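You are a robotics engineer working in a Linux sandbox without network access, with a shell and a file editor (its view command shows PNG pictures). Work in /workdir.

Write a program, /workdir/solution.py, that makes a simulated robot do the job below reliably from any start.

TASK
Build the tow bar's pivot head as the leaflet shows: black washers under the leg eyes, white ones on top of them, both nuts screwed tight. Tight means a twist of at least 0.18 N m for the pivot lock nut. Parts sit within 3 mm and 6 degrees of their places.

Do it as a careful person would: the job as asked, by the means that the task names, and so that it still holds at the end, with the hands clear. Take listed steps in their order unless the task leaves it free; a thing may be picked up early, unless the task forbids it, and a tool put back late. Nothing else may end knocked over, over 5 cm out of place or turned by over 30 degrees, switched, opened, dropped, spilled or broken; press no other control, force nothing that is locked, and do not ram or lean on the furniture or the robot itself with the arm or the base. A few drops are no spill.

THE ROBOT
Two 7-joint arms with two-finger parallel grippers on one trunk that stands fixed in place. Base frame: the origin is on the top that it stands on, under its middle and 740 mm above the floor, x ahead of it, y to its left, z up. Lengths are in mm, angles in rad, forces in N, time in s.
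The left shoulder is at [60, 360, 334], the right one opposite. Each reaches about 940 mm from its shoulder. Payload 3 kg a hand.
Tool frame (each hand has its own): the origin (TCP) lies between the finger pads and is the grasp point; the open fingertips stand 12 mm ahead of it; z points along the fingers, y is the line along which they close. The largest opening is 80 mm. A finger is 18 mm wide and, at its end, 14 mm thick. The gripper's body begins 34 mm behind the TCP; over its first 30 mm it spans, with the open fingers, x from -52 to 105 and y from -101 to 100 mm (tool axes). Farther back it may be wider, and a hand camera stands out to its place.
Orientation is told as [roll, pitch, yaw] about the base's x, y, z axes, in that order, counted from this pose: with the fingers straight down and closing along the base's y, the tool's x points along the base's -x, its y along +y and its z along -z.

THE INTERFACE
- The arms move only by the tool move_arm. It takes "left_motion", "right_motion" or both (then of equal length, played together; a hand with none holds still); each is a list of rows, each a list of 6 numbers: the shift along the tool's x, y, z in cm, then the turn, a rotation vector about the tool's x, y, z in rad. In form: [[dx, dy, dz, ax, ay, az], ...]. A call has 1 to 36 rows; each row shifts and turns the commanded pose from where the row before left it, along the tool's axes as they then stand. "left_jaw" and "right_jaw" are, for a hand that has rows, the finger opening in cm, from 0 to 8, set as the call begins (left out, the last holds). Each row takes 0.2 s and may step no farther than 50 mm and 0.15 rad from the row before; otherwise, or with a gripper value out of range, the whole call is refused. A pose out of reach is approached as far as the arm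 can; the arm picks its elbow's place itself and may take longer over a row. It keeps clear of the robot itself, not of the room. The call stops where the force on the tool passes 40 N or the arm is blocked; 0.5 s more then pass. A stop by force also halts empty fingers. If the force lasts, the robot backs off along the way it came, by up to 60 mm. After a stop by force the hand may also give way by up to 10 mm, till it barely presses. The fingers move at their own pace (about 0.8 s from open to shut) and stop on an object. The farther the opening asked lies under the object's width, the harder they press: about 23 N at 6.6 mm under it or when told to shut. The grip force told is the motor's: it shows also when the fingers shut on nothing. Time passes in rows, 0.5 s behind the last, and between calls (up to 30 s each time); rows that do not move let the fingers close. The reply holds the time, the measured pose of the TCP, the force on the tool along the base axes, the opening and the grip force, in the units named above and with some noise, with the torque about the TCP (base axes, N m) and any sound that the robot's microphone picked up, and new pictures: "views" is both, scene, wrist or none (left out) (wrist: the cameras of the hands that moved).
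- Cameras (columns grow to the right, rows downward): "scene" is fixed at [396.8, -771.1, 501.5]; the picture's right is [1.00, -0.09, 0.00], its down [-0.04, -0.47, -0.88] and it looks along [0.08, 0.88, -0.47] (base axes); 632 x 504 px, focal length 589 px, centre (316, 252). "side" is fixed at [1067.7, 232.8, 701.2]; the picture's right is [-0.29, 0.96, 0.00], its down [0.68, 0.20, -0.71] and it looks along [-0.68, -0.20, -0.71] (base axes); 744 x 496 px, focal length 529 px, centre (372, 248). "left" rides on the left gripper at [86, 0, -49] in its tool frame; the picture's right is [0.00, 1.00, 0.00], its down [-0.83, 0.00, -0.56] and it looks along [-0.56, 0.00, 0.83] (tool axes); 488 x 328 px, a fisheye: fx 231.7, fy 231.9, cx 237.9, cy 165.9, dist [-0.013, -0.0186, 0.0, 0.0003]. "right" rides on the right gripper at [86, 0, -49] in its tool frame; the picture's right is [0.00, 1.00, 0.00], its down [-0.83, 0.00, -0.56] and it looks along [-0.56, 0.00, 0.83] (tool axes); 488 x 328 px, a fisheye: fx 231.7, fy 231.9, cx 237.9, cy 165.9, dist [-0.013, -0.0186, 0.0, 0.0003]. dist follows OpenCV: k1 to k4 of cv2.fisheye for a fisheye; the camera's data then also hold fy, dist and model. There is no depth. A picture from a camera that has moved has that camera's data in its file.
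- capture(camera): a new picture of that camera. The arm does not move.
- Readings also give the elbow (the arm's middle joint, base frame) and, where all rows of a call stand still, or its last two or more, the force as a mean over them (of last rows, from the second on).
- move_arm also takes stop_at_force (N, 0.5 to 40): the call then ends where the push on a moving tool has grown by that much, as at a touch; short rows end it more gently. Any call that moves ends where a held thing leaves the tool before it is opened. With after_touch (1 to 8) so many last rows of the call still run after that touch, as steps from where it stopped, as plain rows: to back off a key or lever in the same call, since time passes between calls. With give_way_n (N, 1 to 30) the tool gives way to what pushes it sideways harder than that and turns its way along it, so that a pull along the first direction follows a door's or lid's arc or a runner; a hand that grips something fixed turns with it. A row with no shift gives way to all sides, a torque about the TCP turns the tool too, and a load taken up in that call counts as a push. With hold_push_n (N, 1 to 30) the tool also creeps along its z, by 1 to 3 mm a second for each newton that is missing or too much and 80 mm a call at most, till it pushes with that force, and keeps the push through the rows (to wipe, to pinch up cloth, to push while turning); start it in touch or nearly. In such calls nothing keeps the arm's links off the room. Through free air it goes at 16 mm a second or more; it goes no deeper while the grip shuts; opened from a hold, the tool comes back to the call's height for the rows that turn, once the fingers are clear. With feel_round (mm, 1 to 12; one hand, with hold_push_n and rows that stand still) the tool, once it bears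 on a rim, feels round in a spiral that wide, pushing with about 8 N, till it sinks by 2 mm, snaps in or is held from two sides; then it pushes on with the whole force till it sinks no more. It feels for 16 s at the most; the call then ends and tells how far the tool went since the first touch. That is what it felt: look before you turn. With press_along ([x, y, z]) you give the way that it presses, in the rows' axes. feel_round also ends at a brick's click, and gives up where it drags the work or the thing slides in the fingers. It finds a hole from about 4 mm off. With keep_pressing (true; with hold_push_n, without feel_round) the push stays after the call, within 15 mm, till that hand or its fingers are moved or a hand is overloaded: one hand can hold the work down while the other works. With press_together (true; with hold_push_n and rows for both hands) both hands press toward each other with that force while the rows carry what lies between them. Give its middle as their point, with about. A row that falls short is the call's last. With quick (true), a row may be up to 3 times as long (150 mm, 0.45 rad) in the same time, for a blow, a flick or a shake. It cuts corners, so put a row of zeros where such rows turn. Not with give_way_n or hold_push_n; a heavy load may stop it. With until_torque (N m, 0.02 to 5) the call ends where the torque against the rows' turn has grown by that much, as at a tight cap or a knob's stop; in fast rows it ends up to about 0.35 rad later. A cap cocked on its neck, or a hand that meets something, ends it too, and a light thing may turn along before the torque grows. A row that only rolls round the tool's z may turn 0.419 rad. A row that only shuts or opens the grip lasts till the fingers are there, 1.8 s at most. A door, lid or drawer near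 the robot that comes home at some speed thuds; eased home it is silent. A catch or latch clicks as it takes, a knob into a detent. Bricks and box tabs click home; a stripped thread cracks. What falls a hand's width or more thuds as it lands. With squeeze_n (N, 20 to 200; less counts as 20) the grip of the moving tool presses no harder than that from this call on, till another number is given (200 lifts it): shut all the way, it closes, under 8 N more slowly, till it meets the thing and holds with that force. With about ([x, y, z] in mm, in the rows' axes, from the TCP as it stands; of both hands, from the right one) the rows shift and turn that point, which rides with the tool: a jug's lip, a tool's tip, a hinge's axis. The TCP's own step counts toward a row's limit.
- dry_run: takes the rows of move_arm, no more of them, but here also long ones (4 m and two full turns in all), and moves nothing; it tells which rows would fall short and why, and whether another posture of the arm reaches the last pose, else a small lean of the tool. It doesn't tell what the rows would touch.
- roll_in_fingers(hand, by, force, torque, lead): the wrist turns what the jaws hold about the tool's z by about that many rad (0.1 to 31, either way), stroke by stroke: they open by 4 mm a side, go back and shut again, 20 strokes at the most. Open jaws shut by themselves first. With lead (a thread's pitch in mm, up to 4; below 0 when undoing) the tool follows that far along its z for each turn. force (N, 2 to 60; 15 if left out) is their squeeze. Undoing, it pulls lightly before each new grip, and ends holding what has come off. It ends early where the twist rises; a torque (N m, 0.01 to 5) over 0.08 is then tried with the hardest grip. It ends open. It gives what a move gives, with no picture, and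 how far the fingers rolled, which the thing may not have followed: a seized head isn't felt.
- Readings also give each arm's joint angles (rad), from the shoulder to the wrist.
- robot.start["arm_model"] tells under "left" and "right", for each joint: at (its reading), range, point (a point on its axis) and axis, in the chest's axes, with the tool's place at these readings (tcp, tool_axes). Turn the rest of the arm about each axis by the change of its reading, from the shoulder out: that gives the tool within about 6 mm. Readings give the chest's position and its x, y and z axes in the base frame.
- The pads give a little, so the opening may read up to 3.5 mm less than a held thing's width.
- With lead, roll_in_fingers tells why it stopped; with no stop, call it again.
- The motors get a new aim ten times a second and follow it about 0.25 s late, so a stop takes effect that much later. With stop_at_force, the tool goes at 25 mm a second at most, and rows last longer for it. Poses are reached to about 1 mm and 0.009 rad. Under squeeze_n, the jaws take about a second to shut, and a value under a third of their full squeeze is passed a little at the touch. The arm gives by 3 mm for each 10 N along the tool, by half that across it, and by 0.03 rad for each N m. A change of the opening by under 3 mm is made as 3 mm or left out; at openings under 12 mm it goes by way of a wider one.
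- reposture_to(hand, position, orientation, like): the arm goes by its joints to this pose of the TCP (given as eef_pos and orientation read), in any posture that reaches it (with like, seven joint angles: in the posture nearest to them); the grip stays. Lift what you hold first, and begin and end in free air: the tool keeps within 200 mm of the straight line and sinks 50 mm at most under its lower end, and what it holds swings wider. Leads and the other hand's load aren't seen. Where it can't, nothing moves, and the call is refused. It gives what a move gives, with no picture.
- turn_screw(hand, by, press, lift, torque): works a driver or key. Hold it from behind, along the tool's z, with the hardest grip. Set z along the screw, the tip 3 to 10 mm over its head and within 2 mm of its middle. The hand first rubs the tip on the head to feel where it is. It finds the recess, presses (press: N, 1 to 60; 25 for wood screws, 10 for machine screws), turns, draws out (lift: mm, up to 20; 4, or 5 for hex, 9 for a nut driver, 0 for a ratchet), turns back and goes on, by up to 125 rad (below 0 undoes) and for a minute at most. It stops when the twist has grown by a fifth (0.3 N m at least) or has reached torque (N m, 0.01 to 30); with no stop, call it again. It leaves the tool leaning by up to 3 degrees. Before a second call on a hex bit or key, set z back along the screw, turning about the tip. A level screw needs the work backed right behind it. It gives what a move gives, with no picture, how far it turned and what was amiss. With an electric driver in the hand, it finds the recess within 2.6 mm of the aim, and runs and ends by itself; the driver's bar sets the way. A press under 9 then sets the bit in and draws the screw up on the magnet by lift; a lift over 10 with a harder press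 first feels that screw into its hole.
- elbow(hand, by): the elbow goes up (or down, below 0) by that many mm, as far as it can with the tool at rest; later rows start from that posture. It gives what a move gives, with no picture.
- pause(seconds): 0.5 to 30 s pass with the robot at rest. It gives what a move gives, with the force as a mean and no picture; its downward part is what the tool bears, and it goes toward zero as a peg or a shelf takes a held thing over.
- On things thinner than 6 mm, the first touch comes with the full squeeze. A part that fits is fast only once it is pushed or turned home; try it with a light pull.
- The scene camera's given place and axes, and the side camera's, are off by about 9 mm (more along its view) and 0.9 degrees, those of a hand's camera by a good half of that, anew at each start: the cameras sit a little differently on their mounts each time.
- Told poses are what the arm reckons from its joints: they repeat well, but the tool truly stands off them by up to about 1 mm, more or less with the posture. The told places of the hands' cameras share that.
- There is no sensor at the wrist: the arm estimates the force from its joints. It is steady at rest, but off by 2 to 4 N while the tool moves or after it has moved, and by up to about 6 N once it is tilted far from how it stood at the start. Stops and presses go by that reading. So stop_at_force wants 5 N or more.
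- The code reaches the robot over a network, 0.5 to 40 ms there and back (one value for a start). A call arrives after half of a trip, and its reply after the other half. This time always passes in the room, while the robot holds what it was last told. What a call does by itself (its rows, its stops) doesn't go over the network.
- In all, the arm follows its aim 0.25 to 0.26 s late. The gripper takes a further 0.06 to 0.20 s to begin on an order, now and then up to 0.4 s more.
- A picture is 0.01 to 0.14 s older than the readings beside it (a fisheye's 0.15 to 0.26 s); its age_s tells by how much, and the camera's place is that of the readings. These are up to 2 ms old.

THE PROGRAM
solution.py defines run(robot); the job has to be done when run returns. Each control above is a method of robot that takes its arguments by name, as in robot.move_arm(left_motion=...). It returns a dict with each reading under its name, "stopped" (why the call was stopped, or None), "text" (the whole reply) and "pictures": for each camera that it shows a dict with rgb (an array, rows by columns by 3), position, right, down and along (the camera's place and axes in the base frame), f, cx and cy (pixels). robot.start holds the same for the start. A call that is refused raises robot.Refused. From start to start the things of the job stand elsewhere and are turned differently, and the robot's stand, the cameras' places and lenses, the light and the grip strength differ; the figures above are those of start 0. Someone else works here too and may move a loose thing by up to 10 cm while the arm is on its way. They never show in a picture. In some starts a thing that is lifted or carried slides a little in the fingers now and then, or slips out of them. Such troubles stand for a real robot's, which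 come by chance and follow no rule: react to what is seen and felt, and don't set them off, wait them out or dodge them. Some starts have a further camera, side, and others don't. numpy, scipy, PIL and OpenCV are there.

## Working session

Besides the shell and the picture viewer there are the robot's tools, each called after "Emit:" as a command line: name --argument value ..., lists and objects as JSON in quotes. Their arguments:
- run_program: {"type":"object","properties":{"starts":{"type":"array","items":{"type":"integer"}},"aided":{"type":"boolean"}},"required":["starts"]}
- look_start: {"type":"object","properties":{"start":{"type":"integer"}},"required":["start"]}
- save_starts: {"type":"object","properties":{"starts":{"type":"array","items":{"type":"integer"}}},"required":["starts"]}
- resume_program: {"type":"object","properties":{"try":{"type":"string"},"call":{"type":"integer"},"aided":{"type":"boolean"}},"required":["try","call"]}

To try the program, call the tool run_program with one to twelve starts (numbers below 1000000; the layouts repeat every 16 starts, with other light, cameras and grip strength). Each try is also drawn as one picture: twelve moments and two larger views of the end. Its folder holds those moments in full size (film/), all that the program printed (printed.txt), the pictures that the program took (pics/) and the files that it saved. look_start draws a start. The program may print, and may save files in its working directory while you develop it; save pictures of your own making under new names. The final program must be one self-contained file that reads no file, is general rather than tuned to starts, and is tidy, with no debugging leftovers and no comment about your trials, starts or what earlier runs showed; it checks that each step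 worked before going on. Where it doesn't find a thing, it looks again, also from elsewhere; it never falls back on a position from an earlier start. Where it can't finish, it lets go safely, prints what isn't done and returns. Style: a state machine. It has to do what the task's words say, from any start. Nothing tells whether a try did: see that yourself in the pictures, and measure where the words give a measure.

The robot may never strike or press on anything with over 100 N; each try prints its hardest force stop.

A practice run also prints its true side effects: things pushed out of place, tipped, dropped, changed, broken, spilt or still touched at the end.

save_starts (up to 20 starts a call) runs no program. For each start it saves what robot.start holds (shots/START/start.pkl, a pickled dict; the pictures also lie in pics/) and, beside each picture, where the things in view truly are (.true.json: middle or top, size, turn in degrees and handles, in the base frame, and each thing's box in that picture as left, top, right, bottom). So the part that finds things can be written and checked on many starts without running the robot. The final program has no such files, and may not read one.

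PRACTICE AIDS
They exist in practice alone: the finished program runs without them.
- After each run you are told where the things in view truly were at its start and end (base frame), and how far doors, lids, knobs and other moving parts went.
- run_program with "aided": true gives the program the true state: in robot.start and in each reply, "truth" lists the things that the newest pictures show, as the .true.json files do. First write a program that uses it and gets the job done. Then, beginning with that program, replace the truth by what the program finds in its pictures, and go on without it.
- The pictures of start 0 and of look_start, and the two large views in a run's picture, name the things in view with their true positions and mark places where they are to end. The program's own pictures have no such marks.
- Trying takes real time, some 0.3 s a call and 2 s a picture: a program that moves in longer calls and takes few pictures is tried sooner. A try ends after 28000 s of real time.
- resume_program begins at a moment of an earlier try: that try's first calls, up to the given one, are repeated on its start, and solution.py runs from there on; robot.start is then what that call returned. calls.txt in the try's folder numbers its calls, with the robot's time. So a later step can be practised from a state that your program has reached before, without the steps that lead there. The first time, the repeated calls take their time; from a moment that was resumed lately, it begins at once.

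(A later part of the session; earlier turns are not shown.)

```bash
cd /workdir && sed -n 1,420p src/c_job.py
```

```text
# ---------------------------------------------------------------------------------------------
# The job
# ---------------------------------------------------------------------------------------------

@dataclass(frozen=True)
class Step:
    """A part to be put on the yoke, in the yoke's frame."""
    kind: Kind
    x: float          # of its hole
    seat: float       # height of its underside once it is in place
    entry: float      # height of the pin, bolt or bushing that it has to fit over
    home: float       # once its underside is lower than this, it is well on
    yaw: float = 0.0


def pair(kind, seat, entry, home, splay=0.0):
    return [Step(kind, side * BOLT_X, seat, entry, home, side * splay) for side in (1, -1)]


LEG_STEPS = pair(LEG, 16, BUSHING_TOP, 21, SPLAY)
STEPS = [Step(BUMPER, 0, 12, PIN_TOP, 20),
         *pair(BUSHING, 12, BOLT_TOP, 18),
         *pair(BLACK, 12, BUSHING_TOP, 34),
         *LEG_STEPS,
         *pair(WHITE, 39, BUSHING_TOP, 46),
         Step(PLATE, 0, 43, BOLT_TOP, 46),
         *pair(WASHER, 51, BOLT_TOP, 56),
         *pair(NUT, 54, BOLT_TOP, 68)]

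# Camera places (x, y) and the hand's yaw that together cover the bench in front of the robot.
SCAN = [(525, 295, -45), (290, 130, -45), (120, -75, -45), (225, -190, -45), (420, 0, -45),
        (600, 200, -45), (330, -90, -135), (390, -305, -225), (580, -115, -225), (415, 5, -215)]
SCAN_ROUNDS = [(280, 0, 0), (215, 0, 0), (240, 50, 40), (190, 20, -60)]  # height and shift

LOWEST_TCP = BOLT_TOP - 31.5  # any lower, and the gripper's body would meet a bolt
THREAD_START, THREAD_LEAD = 66.2, 2.0
WRIST_SWING = 130
PLAY = 11.0                   # how much wider than a part the jaws open for it
TIGHT = 0.18


class State(Enum):
    PREPARE = auto()
    SURVEY = auto()
    CALIBRATE = auto()
    CHOOSE = auto()
    INSPECT = auto()
    GRASP = auto()
    CARRY = auto()
    INSERT = auto()
    SCREW = auto()
    TIGHTEN = auto()
    RELEASE = auto()
    PRESS = auto()
    VERIFY = auto()
    STRAIGHTEN = auto()
    HOOK = auto()
    NUDGE = auto()
    SET_DOWN = auto()
    RECOVER = auto()
    SEARCH = auto()
    LOCATE = auto()
    FINISH = auto()
    GIVE_UP = auto()


class Stuck(Exception):
    """The job cannot go on."""


class Job:
    """One method for each state; each returns the state that follows."""

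    def __init__(self, robot):
        self.robot, self.arm = robot, Arm(robot)
        self.mount, self.bench = np.zeros(6), None  # the camera's mount error, the bench's colour
        self.yoke, self.leaflet = None, None
        self.done, self.tries = 0, Counter()        # steps done, attempts within the present one
        self.scan, self.leads = [], {}              # the last survey, places where parts may lie
        self.emptied, self.ruled_out = [], []       # where parts were taken, or looked for in vain
        self.sought = STEPS[0].kind                 # the kind of part that is being fetched
        self.kind, self.part = self.sought, None    # how it lies, and where
        self.close_ups, self.looks = [], 0
        self.grip, self.held = Grip(0), None         # how it is taken, its place in the hand
        self.felt_home = False
        self.flats = NUT.width                      # the jaws' opening on the nut's flats
        self.leg = None                             # the place of a leg that stands askew
        self.faults = []

    def run(self):
        state = State.PREPARE
        while state:
            state = watch(self, state)  #D
            try:
                state = getattr(self, state.name.lower())()
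            except (Stuck, self.robot.Refused) as trouble:
                self.faults.append(str(trouble))
                state = None if state is State.GIVE_UP else State.GIVE_UP

    # ----- what the states share -----

    @property
    def step(self):
        return STEPS[self.done]

    def attempt(self, what, limit):
        """Counts an attempt within the present step and tells how many came before it."""
        self.tries[what] += 1
        if self.tries[what] > limit:
            raise Stuck(f"could not {what}")
        return self.tries[what] - 1

    def seat_of(self, step):
        return np.array([*point_of(self.yoke, (step.x, 0, step.seat)), self.yoke[3] + step.yaw, 0, 0])

    def bodies(self, steps):
        return [point_of(self.seat_of(step), step.kind.hull) for step in steps]

    def obstacles(self):
        fixed = [step for step in STEPS[:self.done] if self.leg is None or step != self.leg_step()]
        points = [ROBOT_POINTS, *(body[len(body) // 2::3] for body in self.bodies(fixed))]
        if self.yoke is not None:
            points.append(point_of(self.yoke, YOKE_POINTS))
        if self.leaflet:
            points.append(leaflet_points(*self.leaflet))
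        return np.vstack(points)

    def under_legs(self, point, margin):
        """Whether a point of the bench is within that margin of where the legs go."""
        return np.hypot(*(np.vstack(self.bodies(LEG_STEPS))[:, :2] - point[:2]).T).min() < margin

    def on_bench(self, point):
        """Whether a point lies where the work is done: within reach and before the leaflet."""
        if self.leaflet and (point[:3] - self.leaflet[0]) @ self.leaflet[1] > -10:
            return False
        return apart(point, SHOULDER) < REACH + 30 and apart(point, OTHER_SHOULDER) > 85

    def holds(self):
        return -self.kind.give < self.arm.width - self.grip.width < 2.5

    def underside(self):
        return self.arm.p[2] + self.arm.axes[2] @ self.held[:3]

    def picture(self):
        """The last picture, less what the part in the hand hides."""
        picture = Picture(self.arm.shot, self.mount, self.bench)
        if self.held is None:
            return picture
        return picture.without(picture.silhouette(self.arm.p + point_of(self.held, self.kind.hull) @ self.arm.axes.T))

    def loose_in(self, picture):
        """The same picture, less what is on the yoke by now and could be taken for the part sought."""
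        hidden = np.zeros(picture.clear.shape, bool)
        for step, body in zip(STEPS, self.bodies(STEPS[:self.done])):
            if step.kind is PLATE:
                hidden &= ~picture.silhouette(body * (1, 1, 0) + DECK * UP)
            elif step.kind is self.sought or {step.kind.colour, self.sought.colour}.isdisjoint({"red", "orange"}):
                hidden |= picture.silhouette(body)
        plate, tube, *bolts = (picture.silhouette(point_of(self.yoke, body)) for body in YOKE_BODIES)
        return picture.without(hidden | np.any(bolts, axis=0)).on_dark(plate | tube)

    def on_deck(self, point):
        """Whether a point lies over the yoke's tube or the top plate."""
        x, y, _ = (point - self.yoke[:3]) @ axes_of(self.yoke)
        return -30 < y < 170 and abs(x) < (80 if y < 50 else 30)

    def way_to(self, goal, opening, then=()):
        """A path to the goal that clears the room and that the arm can follow, or None."""
        if not all(map(within_reach, (goal, *then))):
            return None
        here, room, boxes = self.arm.pose, self.obstacles(), hand_boxes(opening)
        if clearance(goal, boxes, room) < 3 or any(clearance(pose, boxes, above_tips(pose, room)) < 2 for pose in then):
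            return None
        lowest = 65
        if self.held is not None:
            load = point_of(self.held, self.kind.hull)
            boxes = np.vstack([boxes, [[load.min(axis=0), load.max(axis=0)]]])
            lowest = max(lowest, 50 - load[:, 2].min())
        heights = sorted({max(here.p[2], goal.p[2], z) for z in (lowest, lowest + 45, 200)})
        ways = [[here.at(z), goal.at(z)] for z in heights]
        if self.yoke is not None:
            hub, middle = point_of(self.yoke, (0, 0, heights[-1])), easy_yaw(self.yoke)
            turn = [Pose(hub, np.clip(end.yaw, middle - 145, middle + 145), end.lean)
                    for end in (here, goal)]
            ways.append([here.at(hub[2]), *turn, goal.at(hub[2])])
        if min(apart(end.p, OTHER_SHOULDER) for end in (here, goal)) < CRAMPED + 60:
            ways += [[*way_out(here, lowest, z), *way_out(goal, lowest, z)[::-1]] for z in heights]
        least = min(7, *(clearance(pose, boxes, room) - 1 for pose in (here, goal)))
        for way in ways:
            if (all(clearance(pose, boxes, room) > max(least, 1) for pose in between(way, 15, 8))
                    and self.arm.can_go([*way, goal, *then])):
                return [*way, goal]
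        return None

    def travel(self, goal, opening=None, then=(), look=True):
        """Goes to the goal, if there is a way, and takes a picture there."""
        if self.held is not None and not self.holds():
            return False
        self.arm.take_place()
        way = self.way_to(goal, opening or self.arm.width, then)
        jaws = {"left_jaw": opening / 10} if opening else {}
        pace = 40 if self.held is None else 25
        return bool(way) and self.arm.move(*way, look=look, step=pace, **jaws)

    def look_at(self, target, height, angles, yaw=None, unlike=None):
        """A picture of the target from the first side and angle that the hand can take up."""
        yaw = self.arm.pose.yaw if yaw is None else yaw
        turns = (0, -30, 30, -60, 60, -90, 90, -120, 120, -150, 150, 180)
        poses = [wound(view(target, yaw + turn, height + lift, angle, aside))
                 for aside, lift, angle, turn in product((0, 35, -35), (0, 50), angles, turns)]
        for pose in sorted(poses, key=grazes_mast):
            sight = unit(pose.p + pose.axes @ LENS - target)
            if unlike and sight @ unit(unlike.p - target) > np.cos(np.radians(18)):
                continue
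            if self.travel(pose):
                return self.picture()
        return None

    def look_twice(self, target, height, angles, yaw=None):
        """Pictures of the target from up to two directions."""
        first = self.look_at(target, height, angles, yaw)
        second = first and self.look_at(target, height, angles[::-1], unlike=first)
        return [picture for picture in (first, second) if picture]

    def leads_for(self, kind):
        """The places, each with a score, at which a part of that kind may still lie."""
        if kind not in self.leads:
            self.leads[kind] = []
            self.add_leads(kind, list(map(self.loose_in, self.scan)), 0.03, self.emptied)
        return self.leads[kind]

    def add_leads(self, kind, pictures, least, barred=()):
        found = [(place, score if form is kind else score / 2) for form in (kind, *FALLEN.get(kind, ()))
                 for place, score in finds(pictures, form, 5) + finds(pictures, form, 8, DECK, self.on_deck)]
        self.leads_for(kind).extend(
            (place, score) for place, score in found
            if score > least and self.on_bench(place) and all(apart(place, at) > 22 for at in barred))

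    def drop_leads(self, place):
        self.leads[self.sought] = [lead for lead in self.leads_for(self.sought) if apart(lead[0], place) > 22]

    def rule_out(self, *places):
        for place in places:
            self.ruled_out.append(place)
            self.drop_leads(place)
        return State.CHOOSE

    def follow_yoke(self, pictures):
        """Corrects the yoke's place by these pictures; tells whether they show it there."""
        low, parts = YOKE.edges[:, 2] < BUSHING_TOP, self.bodies(STEPS[:self.done])
        parts += [point_of(self.yoke, body) for body in YOKE_BODIES[1:]]
        views = [(picture, YOKE.edges[~low]) for picture in pictures]
        views += [(picture.without(np.any([picture.silhouette(part) for part in parts], axis=0)), YOKE.edges[low])
                  for picture in pictures]
        yoke, share = adjust(lambda at: [(*each, at) for each in views], self.yoke, YOKE.leeway(1.5, 0, 0.6), (4, 3, 2, 1.5))
        note("  yoke", (yoke - self.yoke)[[0, 1, 3]], share, pic=True)  #D
        if share > 0.35:
            self.yoke = yoke
        return share > 0.35

    def take_up(self, place):
        """Notes that the part at this place is in the hand now."""
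        arm = self.arm
        self.held = place_from((place[:3] - arm.p) @ arm.axes, arm.axes.T @ axes_of(place))
        self.drop_leads(self.part)
        self.emptied.append(self.part)

    def let_go(self):
        self.arm.set_jaws(max(self.grip.width + PLAY, self.arm.width))
        self.held = None

    # ----- finding the yoke -----

    def prepare(self):
        self.arm.park_other()
        self.arm.set_jaws(60)
        return State.SURVEY

    def survey(self):
        """Takes pictures all over the bench, each round from other places."""
        earlier = self.attempt("find the next part", 6) + (self.done > 0)
        height, *shift = SCAN_ROUNDS[earlier % len(SCAN_ROUNDS)]
        shots = []
        for x, y, yaw in SCAN:
            if self.travel(view(np.array([x + shift[0], y + shift[1], 0.0]), yaw, height, 0)):
                shots.append(self.arm.shot)
            else: note("no survey from", x, y)  #D
        if not shots:
            return State.SURVEY
        if self.bench is None:
            self.bench = bench_colour(shots)
        self.scan = [Picture(shot, self.mount, self.bench) for shot in shots]
        self.leads, self.emptied, self.ruled_out = {}, [], []
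        return State.CALIBRATE if self.yoke is None else State.CHOOSE

    def calibrate(self):
        """Measures the yoke's place and the camera's mount together, from three sides."""
        rough, score = best(finds(self.scan, YOKE, 1))
        if score < 0.15:
            return State.SURVEY
        self.yoke = rough * (1, 1, 0, 1, 0, 0)
        self.leaflet = find_leaflet(self.scan, self.yoke)
        target = point_of(self.yoke, (0, 40, 30))
        sides = [[self.look_at(target, height, [angle], self.yoke[3] + turn) for height, angle in views]
                 for turn, views in ((-180, ((200, 22), (135, 30))), (-90, ((200, 38), (140, 28))),
                                     (0, ((200, 22), (135, 30))))]
        high, low = ([picture for picture in row if picture] for row in zip(*sides))
        far = [p for p in self.scan if apart(p.p, target) < 260 and p.shows(p.project(target))]

        def scene(pictures):
            return lambda at: [(p.with_mount(at[6:]), YOKE.edges, at[:6]) for p in pictures]

        guess, spread = np.append(self.yoke, self.mount), [10, 10, 0, 3, 0, 0, 6, 6, 6, 0.6, 0.6, 0.6]
        values = adjust(scene(far + high), guess, spread, (14, 14, 14, 10, 8, 6))[0]
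        values, share = adjust(scene(far + high + low), guess, spread, (8, 6, 4, 3, 2, 1.5, 1.5), values)
        note("calibrated", self.yoke[[0, 1, 3]], values, share, len(high), len(low), self.bench)  #D
        if share < 0.6:
            self.yoke = None
            return State.SURVEY
        self.yoke, self.mount = values[:6], values[6:]
        self.scan = [picture.with_mount(self.mount) for picture in self.scan + high]
        self.leaflet = find_leaflet(self.scan, self.yoke) or self.leaflet
        note("leaflet", *(self.leaflet or ()))  #D
        return State.CHOOSE

    # ----- fetching a part -----

    def choose(self):
        """Picks the likeliest place of the next part, or of a washer that the legs would cover."""
        if self.done == len(STEPS):
            return State.FINISH
        self.looks = 0
        if self.step == LEG_STEPS[0]:
            self.sought = WASHER
            self.part, score = best(lead for lead in self.leads_for(WASHER) if self.under_legs(lead[0], 40))
            if score > 0.15:
                return State.INSPECT
        self.sought = self.step.kind
        self.part, score = best(self.leads_for(self.sought))
        note(self.sought.name, [(round(s, 2), *p[:2].round().astype(int).tolist()) for p, s in sorted(self.leads[self.sought], key=lambda l: -l[1])[:3]])  #D
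        if self.part is None or score < 0.12 and (self.emptied or len(self.ruled_out) > 10):
            return State.SURVEY
        return State.INSPECT

    def inspect(self):
        """Measures the part from two sides, and makes sure that it is what it seemed."""
        sought, middle = self.sought, self.sought.bounds.mean(axis=0)
        self.attempt(f"make out a {sought.name}", 90)
        facing = bearing(-axes_of(self.part)[:, 2]) if tilt_of(self.part) > 20 else self.arm.pose.yaw
        yaw, self.looks = facing + (0, 60, -60, 180)[self.looks], self.looks + 1
        first = self.look_at(point_of(self.part, middle), 160, (22, 32, 42), yaw)
        if not first:
            return self.rule_out(self.part)
        first, roughs = self.loose_in(first), {}
        for kind in (sought, *FALLEN.get(sought, ())):
            near = [m for m in blobs(first, kind, self.part[2], 12) if apart(m, self.part) < 25]
            roughs[kind] = best(make_out(first, kind, m) for m in [self.part[:3], *near])
        rough, score = best(roughs.values())
        second = score > 0.04 and self.look_at(point_of(rough, middle), 115, (42, 20, 48), unlike=first)
        if not second:
            note("  nothing there", score, pic=True)  #D
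            self.add_leads(sought, [first], 0.12, self.ruled_out)
            return self.rule_out(self.part)
        self.close_ups = [first, self.loose_in(second)]
        fits = {kind: measure(self.close_ups, kind, roughs[kind][0]) for kind in roughs}
        self.kind, quality = best((kind, fits[kind][1] - 0.15 * (kind is not sought)) for kind in fits)
        if quality > 1.05:
            self.drop_leads(self.part)
            self.part = fits[self.kind][0]
            self.leads_for(sought).append((self.part, 1.0))
            return State.GRASP
        if quality > 0.6 and self.looks < 3 + (quality > 0.9):
            self.part = rough
            return State.INSPECT
        self.add_leads(sought, self.close_ups, 0.12, self.ruled_out)
        return self.rule_out(self.part, rough)

    def grasps(self):
        """Grips and the hand's poses for them, those with most room for the hand first."""
        kind, place = self.kind, self.part
        grips, turn, origin = kind.grips, place[3], point_of(place, kind.tips * UP)
        if kind is NUT:
            turn = flats_of_nut(self.close_ups, place)
        elif kind.thin and tilt_of(place) > 8:
            turn, grips = bearing(axes_of(place)[:, 2]), [Grip(kind.width, side) for side in (0, 180)]
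            drop = kind.width / 2 * np.sin(np.radians(tilt_of(place)))
            origin = place[:3] + 6 * heading(turn) - min(4, drop - 1) * UP
        room, ranked = self.obstacles(), []
        for grip, lean in product(grips, (0, -25, -45) + (7, 14) * (kind is not self.sought)):
            yaw = turn + grip.side
            foot = origin + axes_of(place) @ (0, grip.y, grip.rise) + grip.shift * heading(yaw)
            pose = wound(Pose(foot, yaw, lean))
            pose = pose.moved(pose.axes @ (9 * np.sign(lean) * kind.thin, 0, TIP))
            ranked.append((self.drawbacks(grip, pose, foot, room), grip, pose))
        return [entry[1:] for entry in sorted(ranked, key=lambda entry: entry[0])]

    def drawbacks(self, grip, pose, foot, room):
        """A cost for all that speaks against taking the part in this way."""
        kind, usual, opening = self.kind, self.kind.grips[0], grip.width + PLAY
        across = np.linspace(grip.width / 2 + 3, opening / 2 + 15, 8)
        prints = grid(np.linspace(-10, 10, 9), np.append(across, -across), [self.part[2] - foot[2]])
        in_the_way = clutter(self.close_ups + self.scan * kind.lies, foot + prints @ Pose(foot, pose.yaw).axes.T)
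        return (in_the_way + 0.7 * ramp(in_the_way, 0.03, 0.15) * (foot[2] < LEVELS[-1])
                + 0.1 * crowding(self.close_ups + self.scan, hand_at(pose))
                + 0.3 * ramp(clearance(pose, hand_boxes(opening), above_tips(pose, room)), 25, 3)
                + 1.2 * abs(axes_of(self.part)[:, 2] @ pose.axes[:, 1])
                + abs(grip.y - usual.y) / 90 + 0.1 * bool(grip.shift) + grip.rise / 15
                + 0.4 * (grip.width != usual.width) * (1 + self.tries[f"lay the {kind.name} down"])
                + 0.25 * (kind is LEG and grip.side > 0)
                - pose.lean / (40 if pose.lean < 0 else 100) + abs(pose.yaw - self.arm.pose.yaw) / 2000
                + 0.7 * self.tries[self.mark(grip, pose)])

    def spot(self):
        return tuple(np.round(self.part[:2] / 40))

    def mark(self, grip, pose):
        """What tells one way of coming down on the part from the others."""
        return self.spot(), grip.y, round(pose.yaw / 15) % 12
```

```bash
cd /workdir && sed -n 420,834p src/c_job.py
```

```text
        return self.spot(), grip.y, round(pose.yaw / 15) % 12

    def grasp(self):
        """Comes down on the part by touch and grips it."""
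        if self.attempt(f"grip the {self.sought.name}", 40) % 7 == 6 and self.tries[self.spot()] > 3:
            return State.NUDGE
        kind, arm = self.kind, self.arm
        for self.grip, pose in self.grasps():
            way_up = UP if kind.thin else pose.axes[:, 2]
            if self.travel(pose.moved(35 * way_up), self.grip.width + PLAY, [pose.moved(max(-kind.tips, 0) * UP)]):
                break
        else:
            return State.HOOK if kind.thin and self.part[2] < LEVELS[-1] + 2 and tilt_of(self.part) < 5 else State.NUDGE
        place, share = fit([self.picture()], kind, self.part, kind.leeway(1.5, 0, 1))
        note("  above", pose.p, pose.yaw, pose.lean, "moved", place - self.part, share, pic=True)  #D
        if share < 0.33 or apart(place, self.part) > 3:
            return State.CHOOSE
        pose, self.part = pose.moved(place[:3] - self.part[:3]), place
        if arm.home_in(pose.moved(28 * way_up)) and not arm.lower(19, way_up, step=3):
            arm.lower(9, way_up, step=1)
        note("  down", arm.p - pose.p, bool(arm.reply["stopped"]), arm.reply["left_contact_force"])  #D
        leeway = 6 if not kind.thin and kind is not self.sought else 2.2 + max(-kind.tips, 0) * (tilt_of(place) < 8)
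        if arm.p[2] - pose.p[2] > leeway:
            self.tries.update([self.spot(), self.mark(self.grip, pose)])
            arm.move(pose.moved(35 * way_up), step=10)
            return State.CHOOSE
        arm.ease()
        arm.set_jaws(0, gently=kind.thin)
        self.take_up(place)
        note("  gripped", arm.width, arm.reply["left_grip_force"], self.held)  #D
        self.held[1], self.held[4] = 0, 0
        self.held[3] = 30 * round(self.held[3] / 30) if kind.period else 0
        if not self.holds():
            self.tries.update([self.spot(), self.mark(self.grip, pose)])
            return State.RECOVER
        arm.move(arm.pose.moved(15 * way_up), step=5)
        return State.CARRY if kind is self.step.kind and abs(self.held[5]) < 8 else State.SET_DOWN

    # ----- putting it on -----

    def see_in_hand(self, picture, leeway):
        """Finds the part between the fingers; tells the share of its edges that fit."""
        inside = picture.in_hand(self.arm.p, self.arm.axes)
        spread = np.array(self.kind.leeway(1, 0.5, 1, 2)) * leeway
        place, share = fit([inside], self.kind, self.held, spread, (2 * leeway + 1, 2.5, 2, 1.5))
        note("  in hand", place, "moved", place - self.held, share)  #D
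        return place, share

    def hand_over_seat(self, height):
        """The hand's poses that hold the part level over its seat, its underside at that height."""
        origin = point_of(self.yoke, (self.step.x, 0, height))
        if self.kind.period:
            yaws = self.step.yaw - self.held[3] + np.arange(0, 360, self.kind.period)
        else:
            yaws = (180 if self.step.x > 0 else 0) + np.array([0, -15, 15, -30, 30, 180])
        poses = [Pose(origin, self.yoke[3] + yaw, self.held[5]) for yaw in yaws]
        return [wound(pose.moved(-pose.axes @ self.held[:3])) for pose in poses]

    def carry(self):
        """Brings the part over its seat, and checks its place in the hand and the yoke's."""
        self.attempt(f"bring the {self.kind.name} to the yoke", 16)
        if not any(map(self.travel, self.hand_over_seat(BOLT_TOP + 28))):
            return State.SET_DOWN
        picture = self.picture()
        held, share = self.see_in_hand(picture, 1)
        if share < 0.4:
            held, share = best([(held, share), self.see_in_hand(picture, 3), self.see_in_hand(picture, 6)])
        if share > 0.3:
            self.held = held
        if share <= 0.3 or abs(held[5]) > (4 if self.kind is NUT else 8):
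            return State.SET_DOWN
        return State.INSERT if self.follow_yoke([picture]) else State.LOCATE

    def insert(self):
        """Lowers the part over its pin or bolt, feeling for the hole where it catches."""
        self.attempt(f"fit the {self.kind.name}", 8)
        step, arm, self.felt_home = self.step, self.arm, False
        above = min(self.hand_over_seat(step.entry + 3), key=lambda pose: abs(pose.yaw - arm.pose.yaw))
        clear = above.moved((BOLT_TOP - step.entry) * UP)
        bottom = max(above.p[2] - (step.entry + 3 - step.seat) - 1.5, LOWEST_TCP)
        if arm.move(clear, step=8) and step.entry < BOLT_TOP:
            arm.lower(BOLT_TOP - step.entry - 3, step=4)
        if self.holds() and not arm.reply["stopped"] and arm.home_in(above):
            for again in range(3):
                if again:
                    arm.feel_for_hole(3)
                    note("  felt", self.underside(), (arm.p - above.p)[:2], arm.reply["left_contact_force"])  #D
                for reach, pace in ((6, 1), (80, 2)):
                    left = arm.pose.p[2] - bottom
                    if left > 0.3 and self.holds() and arm.lower(min(reach, left), step=pace):
                        break
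                note("  lowered", self.underside(), bool(arm.reply["stopped"]), arm.reply["left_contact_force"], (arm.p - above.p)[:2])  #D
                if not self.holds():
                    break
                if self.underside() < step.home and (again or step.kind is not NUT):
                    self.felt_home = True
                    return State.SCREW if step.kind is NUT else State.RELEASE
        if not self.holds():
            return State.RECOVER
        arm.move(arm.pose.at(clear.p[2]), step=5)
        return State.SET_DOWN if self.kind.thin else State.CARRY

    def turn_nut(self, angle, **controls):
        """Turns the nut on by up to that angle, with a new grip first if the wrist needs room."""
        arm, middle = self.arm, easy_yaw(self.arm.p)
        if arm.pose.yaw - (middle - WRIST_SWING) < 12:
            arm.set_jaws(NUT.width + PLAY)
            arm.roll(-60 * ((middle + WRIST_SWING - arm.pose.yaw) // 60))
            arm.set_jaws(0)
        return arm.roll(min(angle, arm.pose.yaw - (middle - WRIST_SWING)), THREAD_LEAD, **controls)

    def jaws_forced(self, by):
        """Whether the nut, by holding fast, has forced the jaws so far apart."""
        self.flats = min(self.flats, self.arm.width)
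        return self.arm.width > self.flats + by

    def screw(self):
        """Runs the nut down till it is nearly on its washer."""
        self.flats = self.arm.width
        left = (min(self.underside(), THREAD_START) - self.step.seat - 0.7) / THREAD_LEAD * 360
        while left > 2 and self.holds() and not self.jaws_forced(0.5):
            self.attempt("run the nut down", 120)
            left -= self.turn_nut(left, until_torque=0.2)
            note("  stroke", left, self.underside(), self.arm.width, self.arm.reply["left_contact_force"], self.arm.reply["stopped"])  #D
        return State.TIGHTEN

    def tighten(self):
        """Turns on in small steps till the nut forces the jaws apart, and measures the twist."""
        arm, earlier = self.arm, self.attempt("tighten the nut", 12)
        for _ in range(250):
            if arm.width < NUT.width - 4:
                self.felt_home = False
                return State.RECOVER
            if self.jaws_forced(0.45):
                break
            self.turn_nut(3)
        spread, twist = arm.width - self.flats, arm.twist()
        arm.set_jaws(NUT.width + PLAY)
        twist -= arm.twist()
        note("  tight", _, twist, spread, self.flats, self.underside())  #D
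        if twist < TIGHT + 0.07 and earlier < 5:
            arm.roll(-4.5 * spread - 2)
            arm.set_jaws(0)
            return State.TIGHTEN
        if twist < TIGHT:
            self.faults.append(f"a nut took a twist of only {twist:.2f} N m")
        return State.RELEASE

    def release(self):
        self.arm.ease()
        self.let_go()
        return State.PRESS if self.kind is WHITE else State.VERIFY

    def press(self):
        """Pushes the washer home with the fingertips, which also feel whether it is there."""
        arm, seated = self.arm, self.step.seat + self.kind.height + TIP
        arm.move(arm.pose.at(seated + 9), step=8)
        arm.set_jaws(28)
        for again in range(3):
            if again:
                arm.feel_for_hole(2.5)
            if arm.lower(arm.pose.p[2] - seated + 3.5):
                arm.move(arm.pose.moved(-3 * UP), step=1)
            note("  pressed", arm.p[2] - seated, arm.reply["left_contact_force"])  #D
            if arm.p[2] < seated + 1.9:
                break
        rise = arm.p[2] - seated
        self.felt_home = rise < 1.9
        return State.VERIFY if rise > -2.2 else State.SEARCH

    def verify(self):
        """Looks whether the part sits in its place, and the leg on that side points its way."""
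        step, kind = self.step, self.kind
        earlier = self.attempt(f"see the {kind.name} in its place", 12)
        self.arm.move(self.arm.pose.at(max(self.arm.pose.p[2], BOLT_TOP) + 25), step=10)
        target = point_of(self.yoke, (step.x, 0, step.seat + kind.height))
        yaw = self.yoke[3] + (180 if step.x > 0 else 0) + (0, 30, -30)[earlier % 3]
        pictures = self.look_twice(target, 170 - target[2], (38, 26, 14), yaw)
        if not pictures or not self.follow_yoke(pictures):
            return State.LOCATE
        self.leg = self.askew_leg(pictures)
        if self.leg is not None and earlier < 4:
            return State.STRAIGHTEN
        seat = self.seat_of(step)
        place, quality = assess(pictures, kind, seat, kind.leeway(1.5, 1, 3, 2))
        note("  seated", place - seat, quality, self.felt_home)  #D
        if quality < 0.65 or place[2] > seat[2] + 2.5 or not self.felt_home:
            guesses = (seat + np.append(rise * UP, (0, 0, 0)) for rise in range(4, 25, 4))
            caught, merit = best(assess(pictures, kind, guess, kind.leeway(2, 2, 4, 5)) for guess in guesses)
            note("  caught?", caught - seat, merit)  #D
            if merit > max(quality + 0.1, 0.85) and caught[2] > seat[2] + 3:
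                self.part, self.close_ups = caught, pictures
                return State.GRASP
            if quality < 0.72 and earlier < 2:
                return State.VERIFY
            if quality < (0.5 if self.felt_home else 0.72):
                return State.SEARCH
        if self.leg is not None:
            self.faults.append("a leg stands askew")
        self.done, self.ruled_out, self.leg = self.done + 1, [], None
        self.tries.clear()
        return State.CHOOSE

    def leg_step(self):
        """The step that has put a leg on the present step's bolt, if any has."""
        return next((step for step in LEG_STEPS if step.x == self.step.x and step in STEPS[:self.done + 1]), None)

    def askew_leg(self, pictures):
        """The place of the leg on the present step's bolt, if it does not point its way."""
        if not self.leg_step():
            return None
        seat = self.seat_of(self.leg_step())
        guesses = (seat + (0, 0, 0, turn, 0, 0) for turn in range(-24, 25, 6))
        leg, quality = best(assess(pictures, LEG, guess, LEG.leeway(0.7, 1, 3, 2)) for guess in guesses)
        note("  leg", leg - seat, quality)  #D
        return leg if quality > 0.7 and abs(leg[3] - seat[3]) > 3 else None

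    # ----- when something is amiss -----

    def straighten(self):
        """Takes a leg by its shank and swings it to where it belongs."""
        arm, grip = self.arm, (0, -62, LEG.tips + TIP)
        swing = self.seat_of(self.leg_step())[3] - self.leg[3]
        now = self.leg * (1, 1, 1, 1, 0, 0)
        for side in (90, -90):
            start = wound(Pose(point_of(now, grip), now[3] + side))
            end = Pose(point_of(now + (0, 0, 0, swing, 0, 0), grip), start.yaw + swing)
            if self.travel(start.back(25), LEG.width + 14, then=[start, end], look=False):
                if not arm.lower(25, step=3):
                    arm.set_jaws(0, gently=True)
                    arm.move(end, step=2)
                    arm.set_jaws(LEG.width + PLAY)
                break
        return State.VERIFY

    def hooks(self, opening, lean):
        """The hand's poses with one fingertip in a ring's hole and bare ground up to the other one."""
        strips = [grid(np.sign(lean) * spaced(-10, 4, 2), y + spaced(0, 8, 2), [0])
                  for y in np.arange(self.kind.radius + 7, opening + 8, 7)]
        room, boxes, poses = self.obstacles(), hand_boxes(opening), []
        for yaw, side in product(range(0, 360, 5), (1, -1)):
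            pose = wound(Pose(self.part[:3], yaw, lean))
            lane = pose.p + np.array(strips) * (1, side, 1) @ Pose(pose.p, yaw).axes.T
            if clutter(self.close_ups, lane).max() < 0.12:
                poses.append(pose.moved(pose.axes @ (9 * np.sign(lean), side * (opening / 2 + 7), TIP)))
        return sorted(filter(within_reach, poses), key=lambda pose: -clearance(pose, boxes, room))[:12]

    def hook(self):
        """Draws a ring that the hand cannot get at to itself by the hole, and grips it by the wall."""
        if self.attempt(f"get at the {self.kind.name}", 12) % 3 == 2:
            return State.NUDGE
        arm = self.arm
        ways = ((pose, opening) for lean in (-35, 17, -45, -48) for opening in (30, 80)
                for pose in self.hooks(opening, lean))
        pose = next((pose for pose, opening in ways
                     if self.travel(pose.moved(25 * UP), opening, then=[pose], look=False)), None)
        if pose is None:
            return State.NUDGE
        if arm.home_in(pose.moved(9 * UP)) and not arm.lower(5, step=1):
            arm.lower(6, step=1)
        note("  touch", pose.p, pose.yaw, pose.lean, arm.width, arm.p - pose.p, arm.reply["left_contact_force"])  #D
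        arm.set_jaws(0, gently=True)
        note("  shut", arm.p - pose.p, arm.reply["left_contact_force"], arm.width)  #D
        wall = self.kind.radius - np.hypot(*self.kind.border[:, :2].T).min()
        self.take_up(self.part + np.append(unit((pose.p - self.part[:3]) * (1, 1, 0))
                                           * (apart(pose.p, self.part) - self.kind.radius + wall / 2), (0, 0, 0)))
        self.grip = Grip(wall)
        arm.move(arm.pose.moved(25 * UP), step=4)
        return State.SET_DOWN if self.holds() else State.RECOVER

    def slides(self, top):
        """Shifts that would take the part out into the open, the best first."""
        room = self.obstacles()
        room = room[room[:, 2] > self.part[2] + 2, :2]
        ways = np.array([heading(angle) for angle in range(0, 360, 20)])
        tracks = top + np.array([8, 16, 24, 32])[:, None] * ways[:, None]
        free = np.linalg.norm(tracks[..., None, :2] - room, axis=-1).min(axis=-1).clip(0, 70).mean(axis=1)
        ends = tracks[:, -1:] * (1, 1, 0) + self.patch(24)
        return 32 * ways[np.argsort(20 * clutter(self.close_ups, ends) - free)]

    def nudge(self):
        """Presses the shut fingertips on a part that cannot be gripped, and slides it."""
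        earlier = self.attempt(f"move the {self.sought.name} into the open", 10)
        arm, top = self.arm, point_of(self.part, (0, self.kind.grips[0].y, self.kind.height))
        headroom = point_of(self.part, self.kind.hull)[:, 2].max() - top[2] + 12
        slides, yaws = np.roll(self.slides(top)[:8], -2 * earlier, axis=0), self.yoke[3] + np.arange(0, 360, 15)
        for lean, slide, yaw in product((0, -30), slides, yaws):
            pose = wound(Pose(top, yaw, lean)).back(TIP)
            if self.travel(pose.moved(headroom * UP), 1, [pose.moved(t * slide) for t in (0, 0.5, 1)], look=False):
                if arm.lower(headroom + 6):
                    arm.move(arm.pose.moved(-1.5 * UP), arm.pose.moved(slide - 1.5 * UP), step=3, stop_at_force=14)
                note("  nudged", pose.p, pose.yaw, lean, slide, arm.p - pose.p, arm.reply["left_contact_force"])  #D
                arm.move(arm.pose.moved(25 * UP), step=8)
                arm.set_jaws(self.kind.width + PLAY)
                self.drop_leads(self.part)
                return State.SEARCH
        return self.rule_out(self.part)

    def patch(self, margin):
        """Points that cover the ground that the part needs, with a margin for the fingers."""
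        radius = np.linalg.norm(self.kind.hull[:, :2] - (0, self.kind.grips[0].y), axis=1).max() + margin
        points = grid(spaced(-radius, radius, 4), spaced(-radius, radius, 4), [0])
        return points[np.linalg.norm(points, axis=1) < radius]

    def bare_spots(self, patch):
        """Places well apart where the last survey showed the patch bare, the roomiest and nearest first."""
        spots = point_of(self.yoke, grid(np.arange(-340, 341, 20), np.arange(-160, 201, 20), [0]))
        room, boxes, chosen = self.obstacles(), hand_boxes(60), []
        spots = spots[clutter(self.scan, spots[:, None] + patch) < 0.04]
        around = clutter(self.scan, spots[:, None] + grid(spaced(-80, 80, 5), spaced(-80, 80, 5), [0]))
        for spot in spots[np.argsort(around + np.linalg.norm(spots - self.arm.p, axis=1) / 4000)]:
            if (apart(spot, OTHER_SHOULDER) > CRAMPED + 50 and apart(spot, SHOULDER) < REACH - 70
                    and self.on_bench(spot) and all(apart(spot, other) > 40 for other in chosen)
                    and not (LEG_STEPS[0] in STEPS[:self.done + 1] and self.under_legs(spot, 65))
                    and any(clearance(Pose(spot + TIP * UP, self.yoke[3] + turn), boxes, room) > 15
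                            for turn in (0, 90, 180))):
                chosen.append(spot)
        return chosen

    def hand_laying(self, spot, yaw):
        """The hand's pose that lays the part on the spot: level, or tipped up if it has fallen over."""
        fallen = self.kind is not self.sought and self.grip.width == self.kind.width
        for lean in np.linspace(max(self.held[5] - 90 * fallen, -54), 0, 28):
            pose = wound(Pose(spot, yaw, lean))
            load = point_of(self.held, self.kind.hull) @ pose.axes.T
            middle = pose.axes @ point_of(self.held, (0, self.kind.grips[0].y, self.kind.height / 2))
            pose = pose.moved(-np.append(middle[:2], load[:, 2].min()))
            if hand_at(pose)[:, 2].min() > 6:
                break
        return pose

    def lay_on(self, spot, patch, allowed, yaw):
        """Lays the part down if the spot is still bare and no more of the hand is crowded than allowed."""
        arm, picture = self.arm, self.look_at(spot, 150, (16, 28))
        if not picture or np.nansum(seen([picture], "clutter", spot + patch)) > 0.05 * len(patch):
            return False
        poses = [self.hand_laying(spot, yaw + turn) for turn in sorted(range(-180, 180, 15), key=abs)]
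        note("  spot", spot, allowed, min(crowding([picture, *self.scan], hand_at(pose)) for pose in poses))  #D
        poses = [pose for pose in poses if crowding([picture, *self.scan], hand_at(pose)) <= allowed]
        if not any(self.travel(pose.moved(25 * UP), then=[pose.moved(5 * UP)], look=False) for pose in poses):
            return False
        arm.lower(31)
        note("  set down", spot, arm.p, arm.pose.yaw, arm.pose.lean, bool(arm.reply["stopped"]))  #D
        place = place_from(arm.p + arm.axes @ self.held[:3], arm.axes @ axes_of(self.held))
        self.leads_for(self.sought).append((place * (1, 1, 0, 1, 0, 0), 1.1))
        self.let_go()
        arm.move(arm.pose.back(40), step=10)
        return True

    def set_down(self):
        """Lays the part on a bare spot, each time turned further, to be gripped anew when it is due."""
        yaw = self.arm.pose.yaw + 60 * self.attempt(f"lay the {self.kind.name} down", 10)
        for margin, allowed in ((24, 0), (24, 6), (14, 6), (14, 40), (6, 40)):
            patch = self.patch(margin)
            if self.holds() and any(self.lay_on(spot, patch, allowed, yaw) for spot in self.bare_spots(patch)[:8]):
                return State.CHOOSE
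        if self.holds():
            raise Stuck(f"found no bare spot for the {self.kind.name}")
        return State.RECOVER

    def recover(self):
        """Opens the hand, which has missed or lost the part."""
        self.attempt(f"keep hold of the {self.kind.name}", 10)
        note("  recover", self.arm.p, self.arm.width, extra=self.arm.reply)  #D
        self.felt_home = False
        if self.kind is self.step.kind and apart(self.arm.p, self.seat_of(self.step)) < 6 + np.hypot(self.grip.y, self.grip.shift):
            return State.RELEASE
        self.let_go()
        self.arm.move(self.arm.pose.back(40), step=10)
        return State.SEARCH

    def search(self):
        """Looks about below the hand for a part that is no longer where it was."""
        self.attempt(f"find the {self.kind.name} again", 12)
        self.arm.move(self.arm.pose.at(max(self.arm.pose.p[2], BOLT_TOP + 25)), step=10)
        pictures = self.look_twice(self.arm.p * (1, 1, 0), 230, (32, 20, 8))
        self.add_leads(self.sought, [self.loose_in(picture) for picture in pictures], 0.04)
        self.emptied, self.ruled_out = self.emptied + [self.arm.p], []
        note("  looked about", pic=True)  #D
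        return State.CHOOSE

    def locate(self):
        """Finds the yoke anew where it is no longer seen in its place."""
        yaw = self.yoke[3] - 90 * (self.attempt("find the yoke again", 6) % 3)
        pictures = self.look_twice(point_of(self.yoke, (0, 40, 30)), 230, (30, 20, 8), yaw)
        guesses = [self.yoke, *(place * (1, 1, 0, 1, 0, 0) for place, _ in finds(pictures, YOKE, 3))]
        yoke, share = best(fit(pictures, YOKE, guess, YOKE.leeway(8, 0, 4), (10, 7, 5, 3, 2, 1.5))
                           for guess in guesses if pictures)
        note("  located", yoke, share, pic=True)  #D
        if share < 0.5:
            return State.RECOVER if self.held is not None and not self.holds() else State.LOCATE
        self.yoke = yoke
        return State.VERIFY if self.held is None else State.CARRY

    # ----- the end -----

    def finish(self):
        self.arm.move(self.arm.pose.at(220))
        if self.faults:
            print("The pivot head is put together, but", " and ".join(self.faults))
        else:
            print("The pivot head is built and both nuts are tight.")

    def give_up(self):
        print(f"Stopped: {'; '.join(self.faults)}.",
              "Not done:", ", ".join(step.kind.name for step in STEPS[self.done:]))
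        if self.held is not None and self.holds():
            self.arm.lower(max(self.underside(), 0) + 2, step=3)
        self.let_go()
        self.arm.move(self.arm.pose.at(max(self.arm.pose.p[2], 200)), step=15)


def run(robot):
    robot = Spy(robot)  #D
    Job(robot).run()
```

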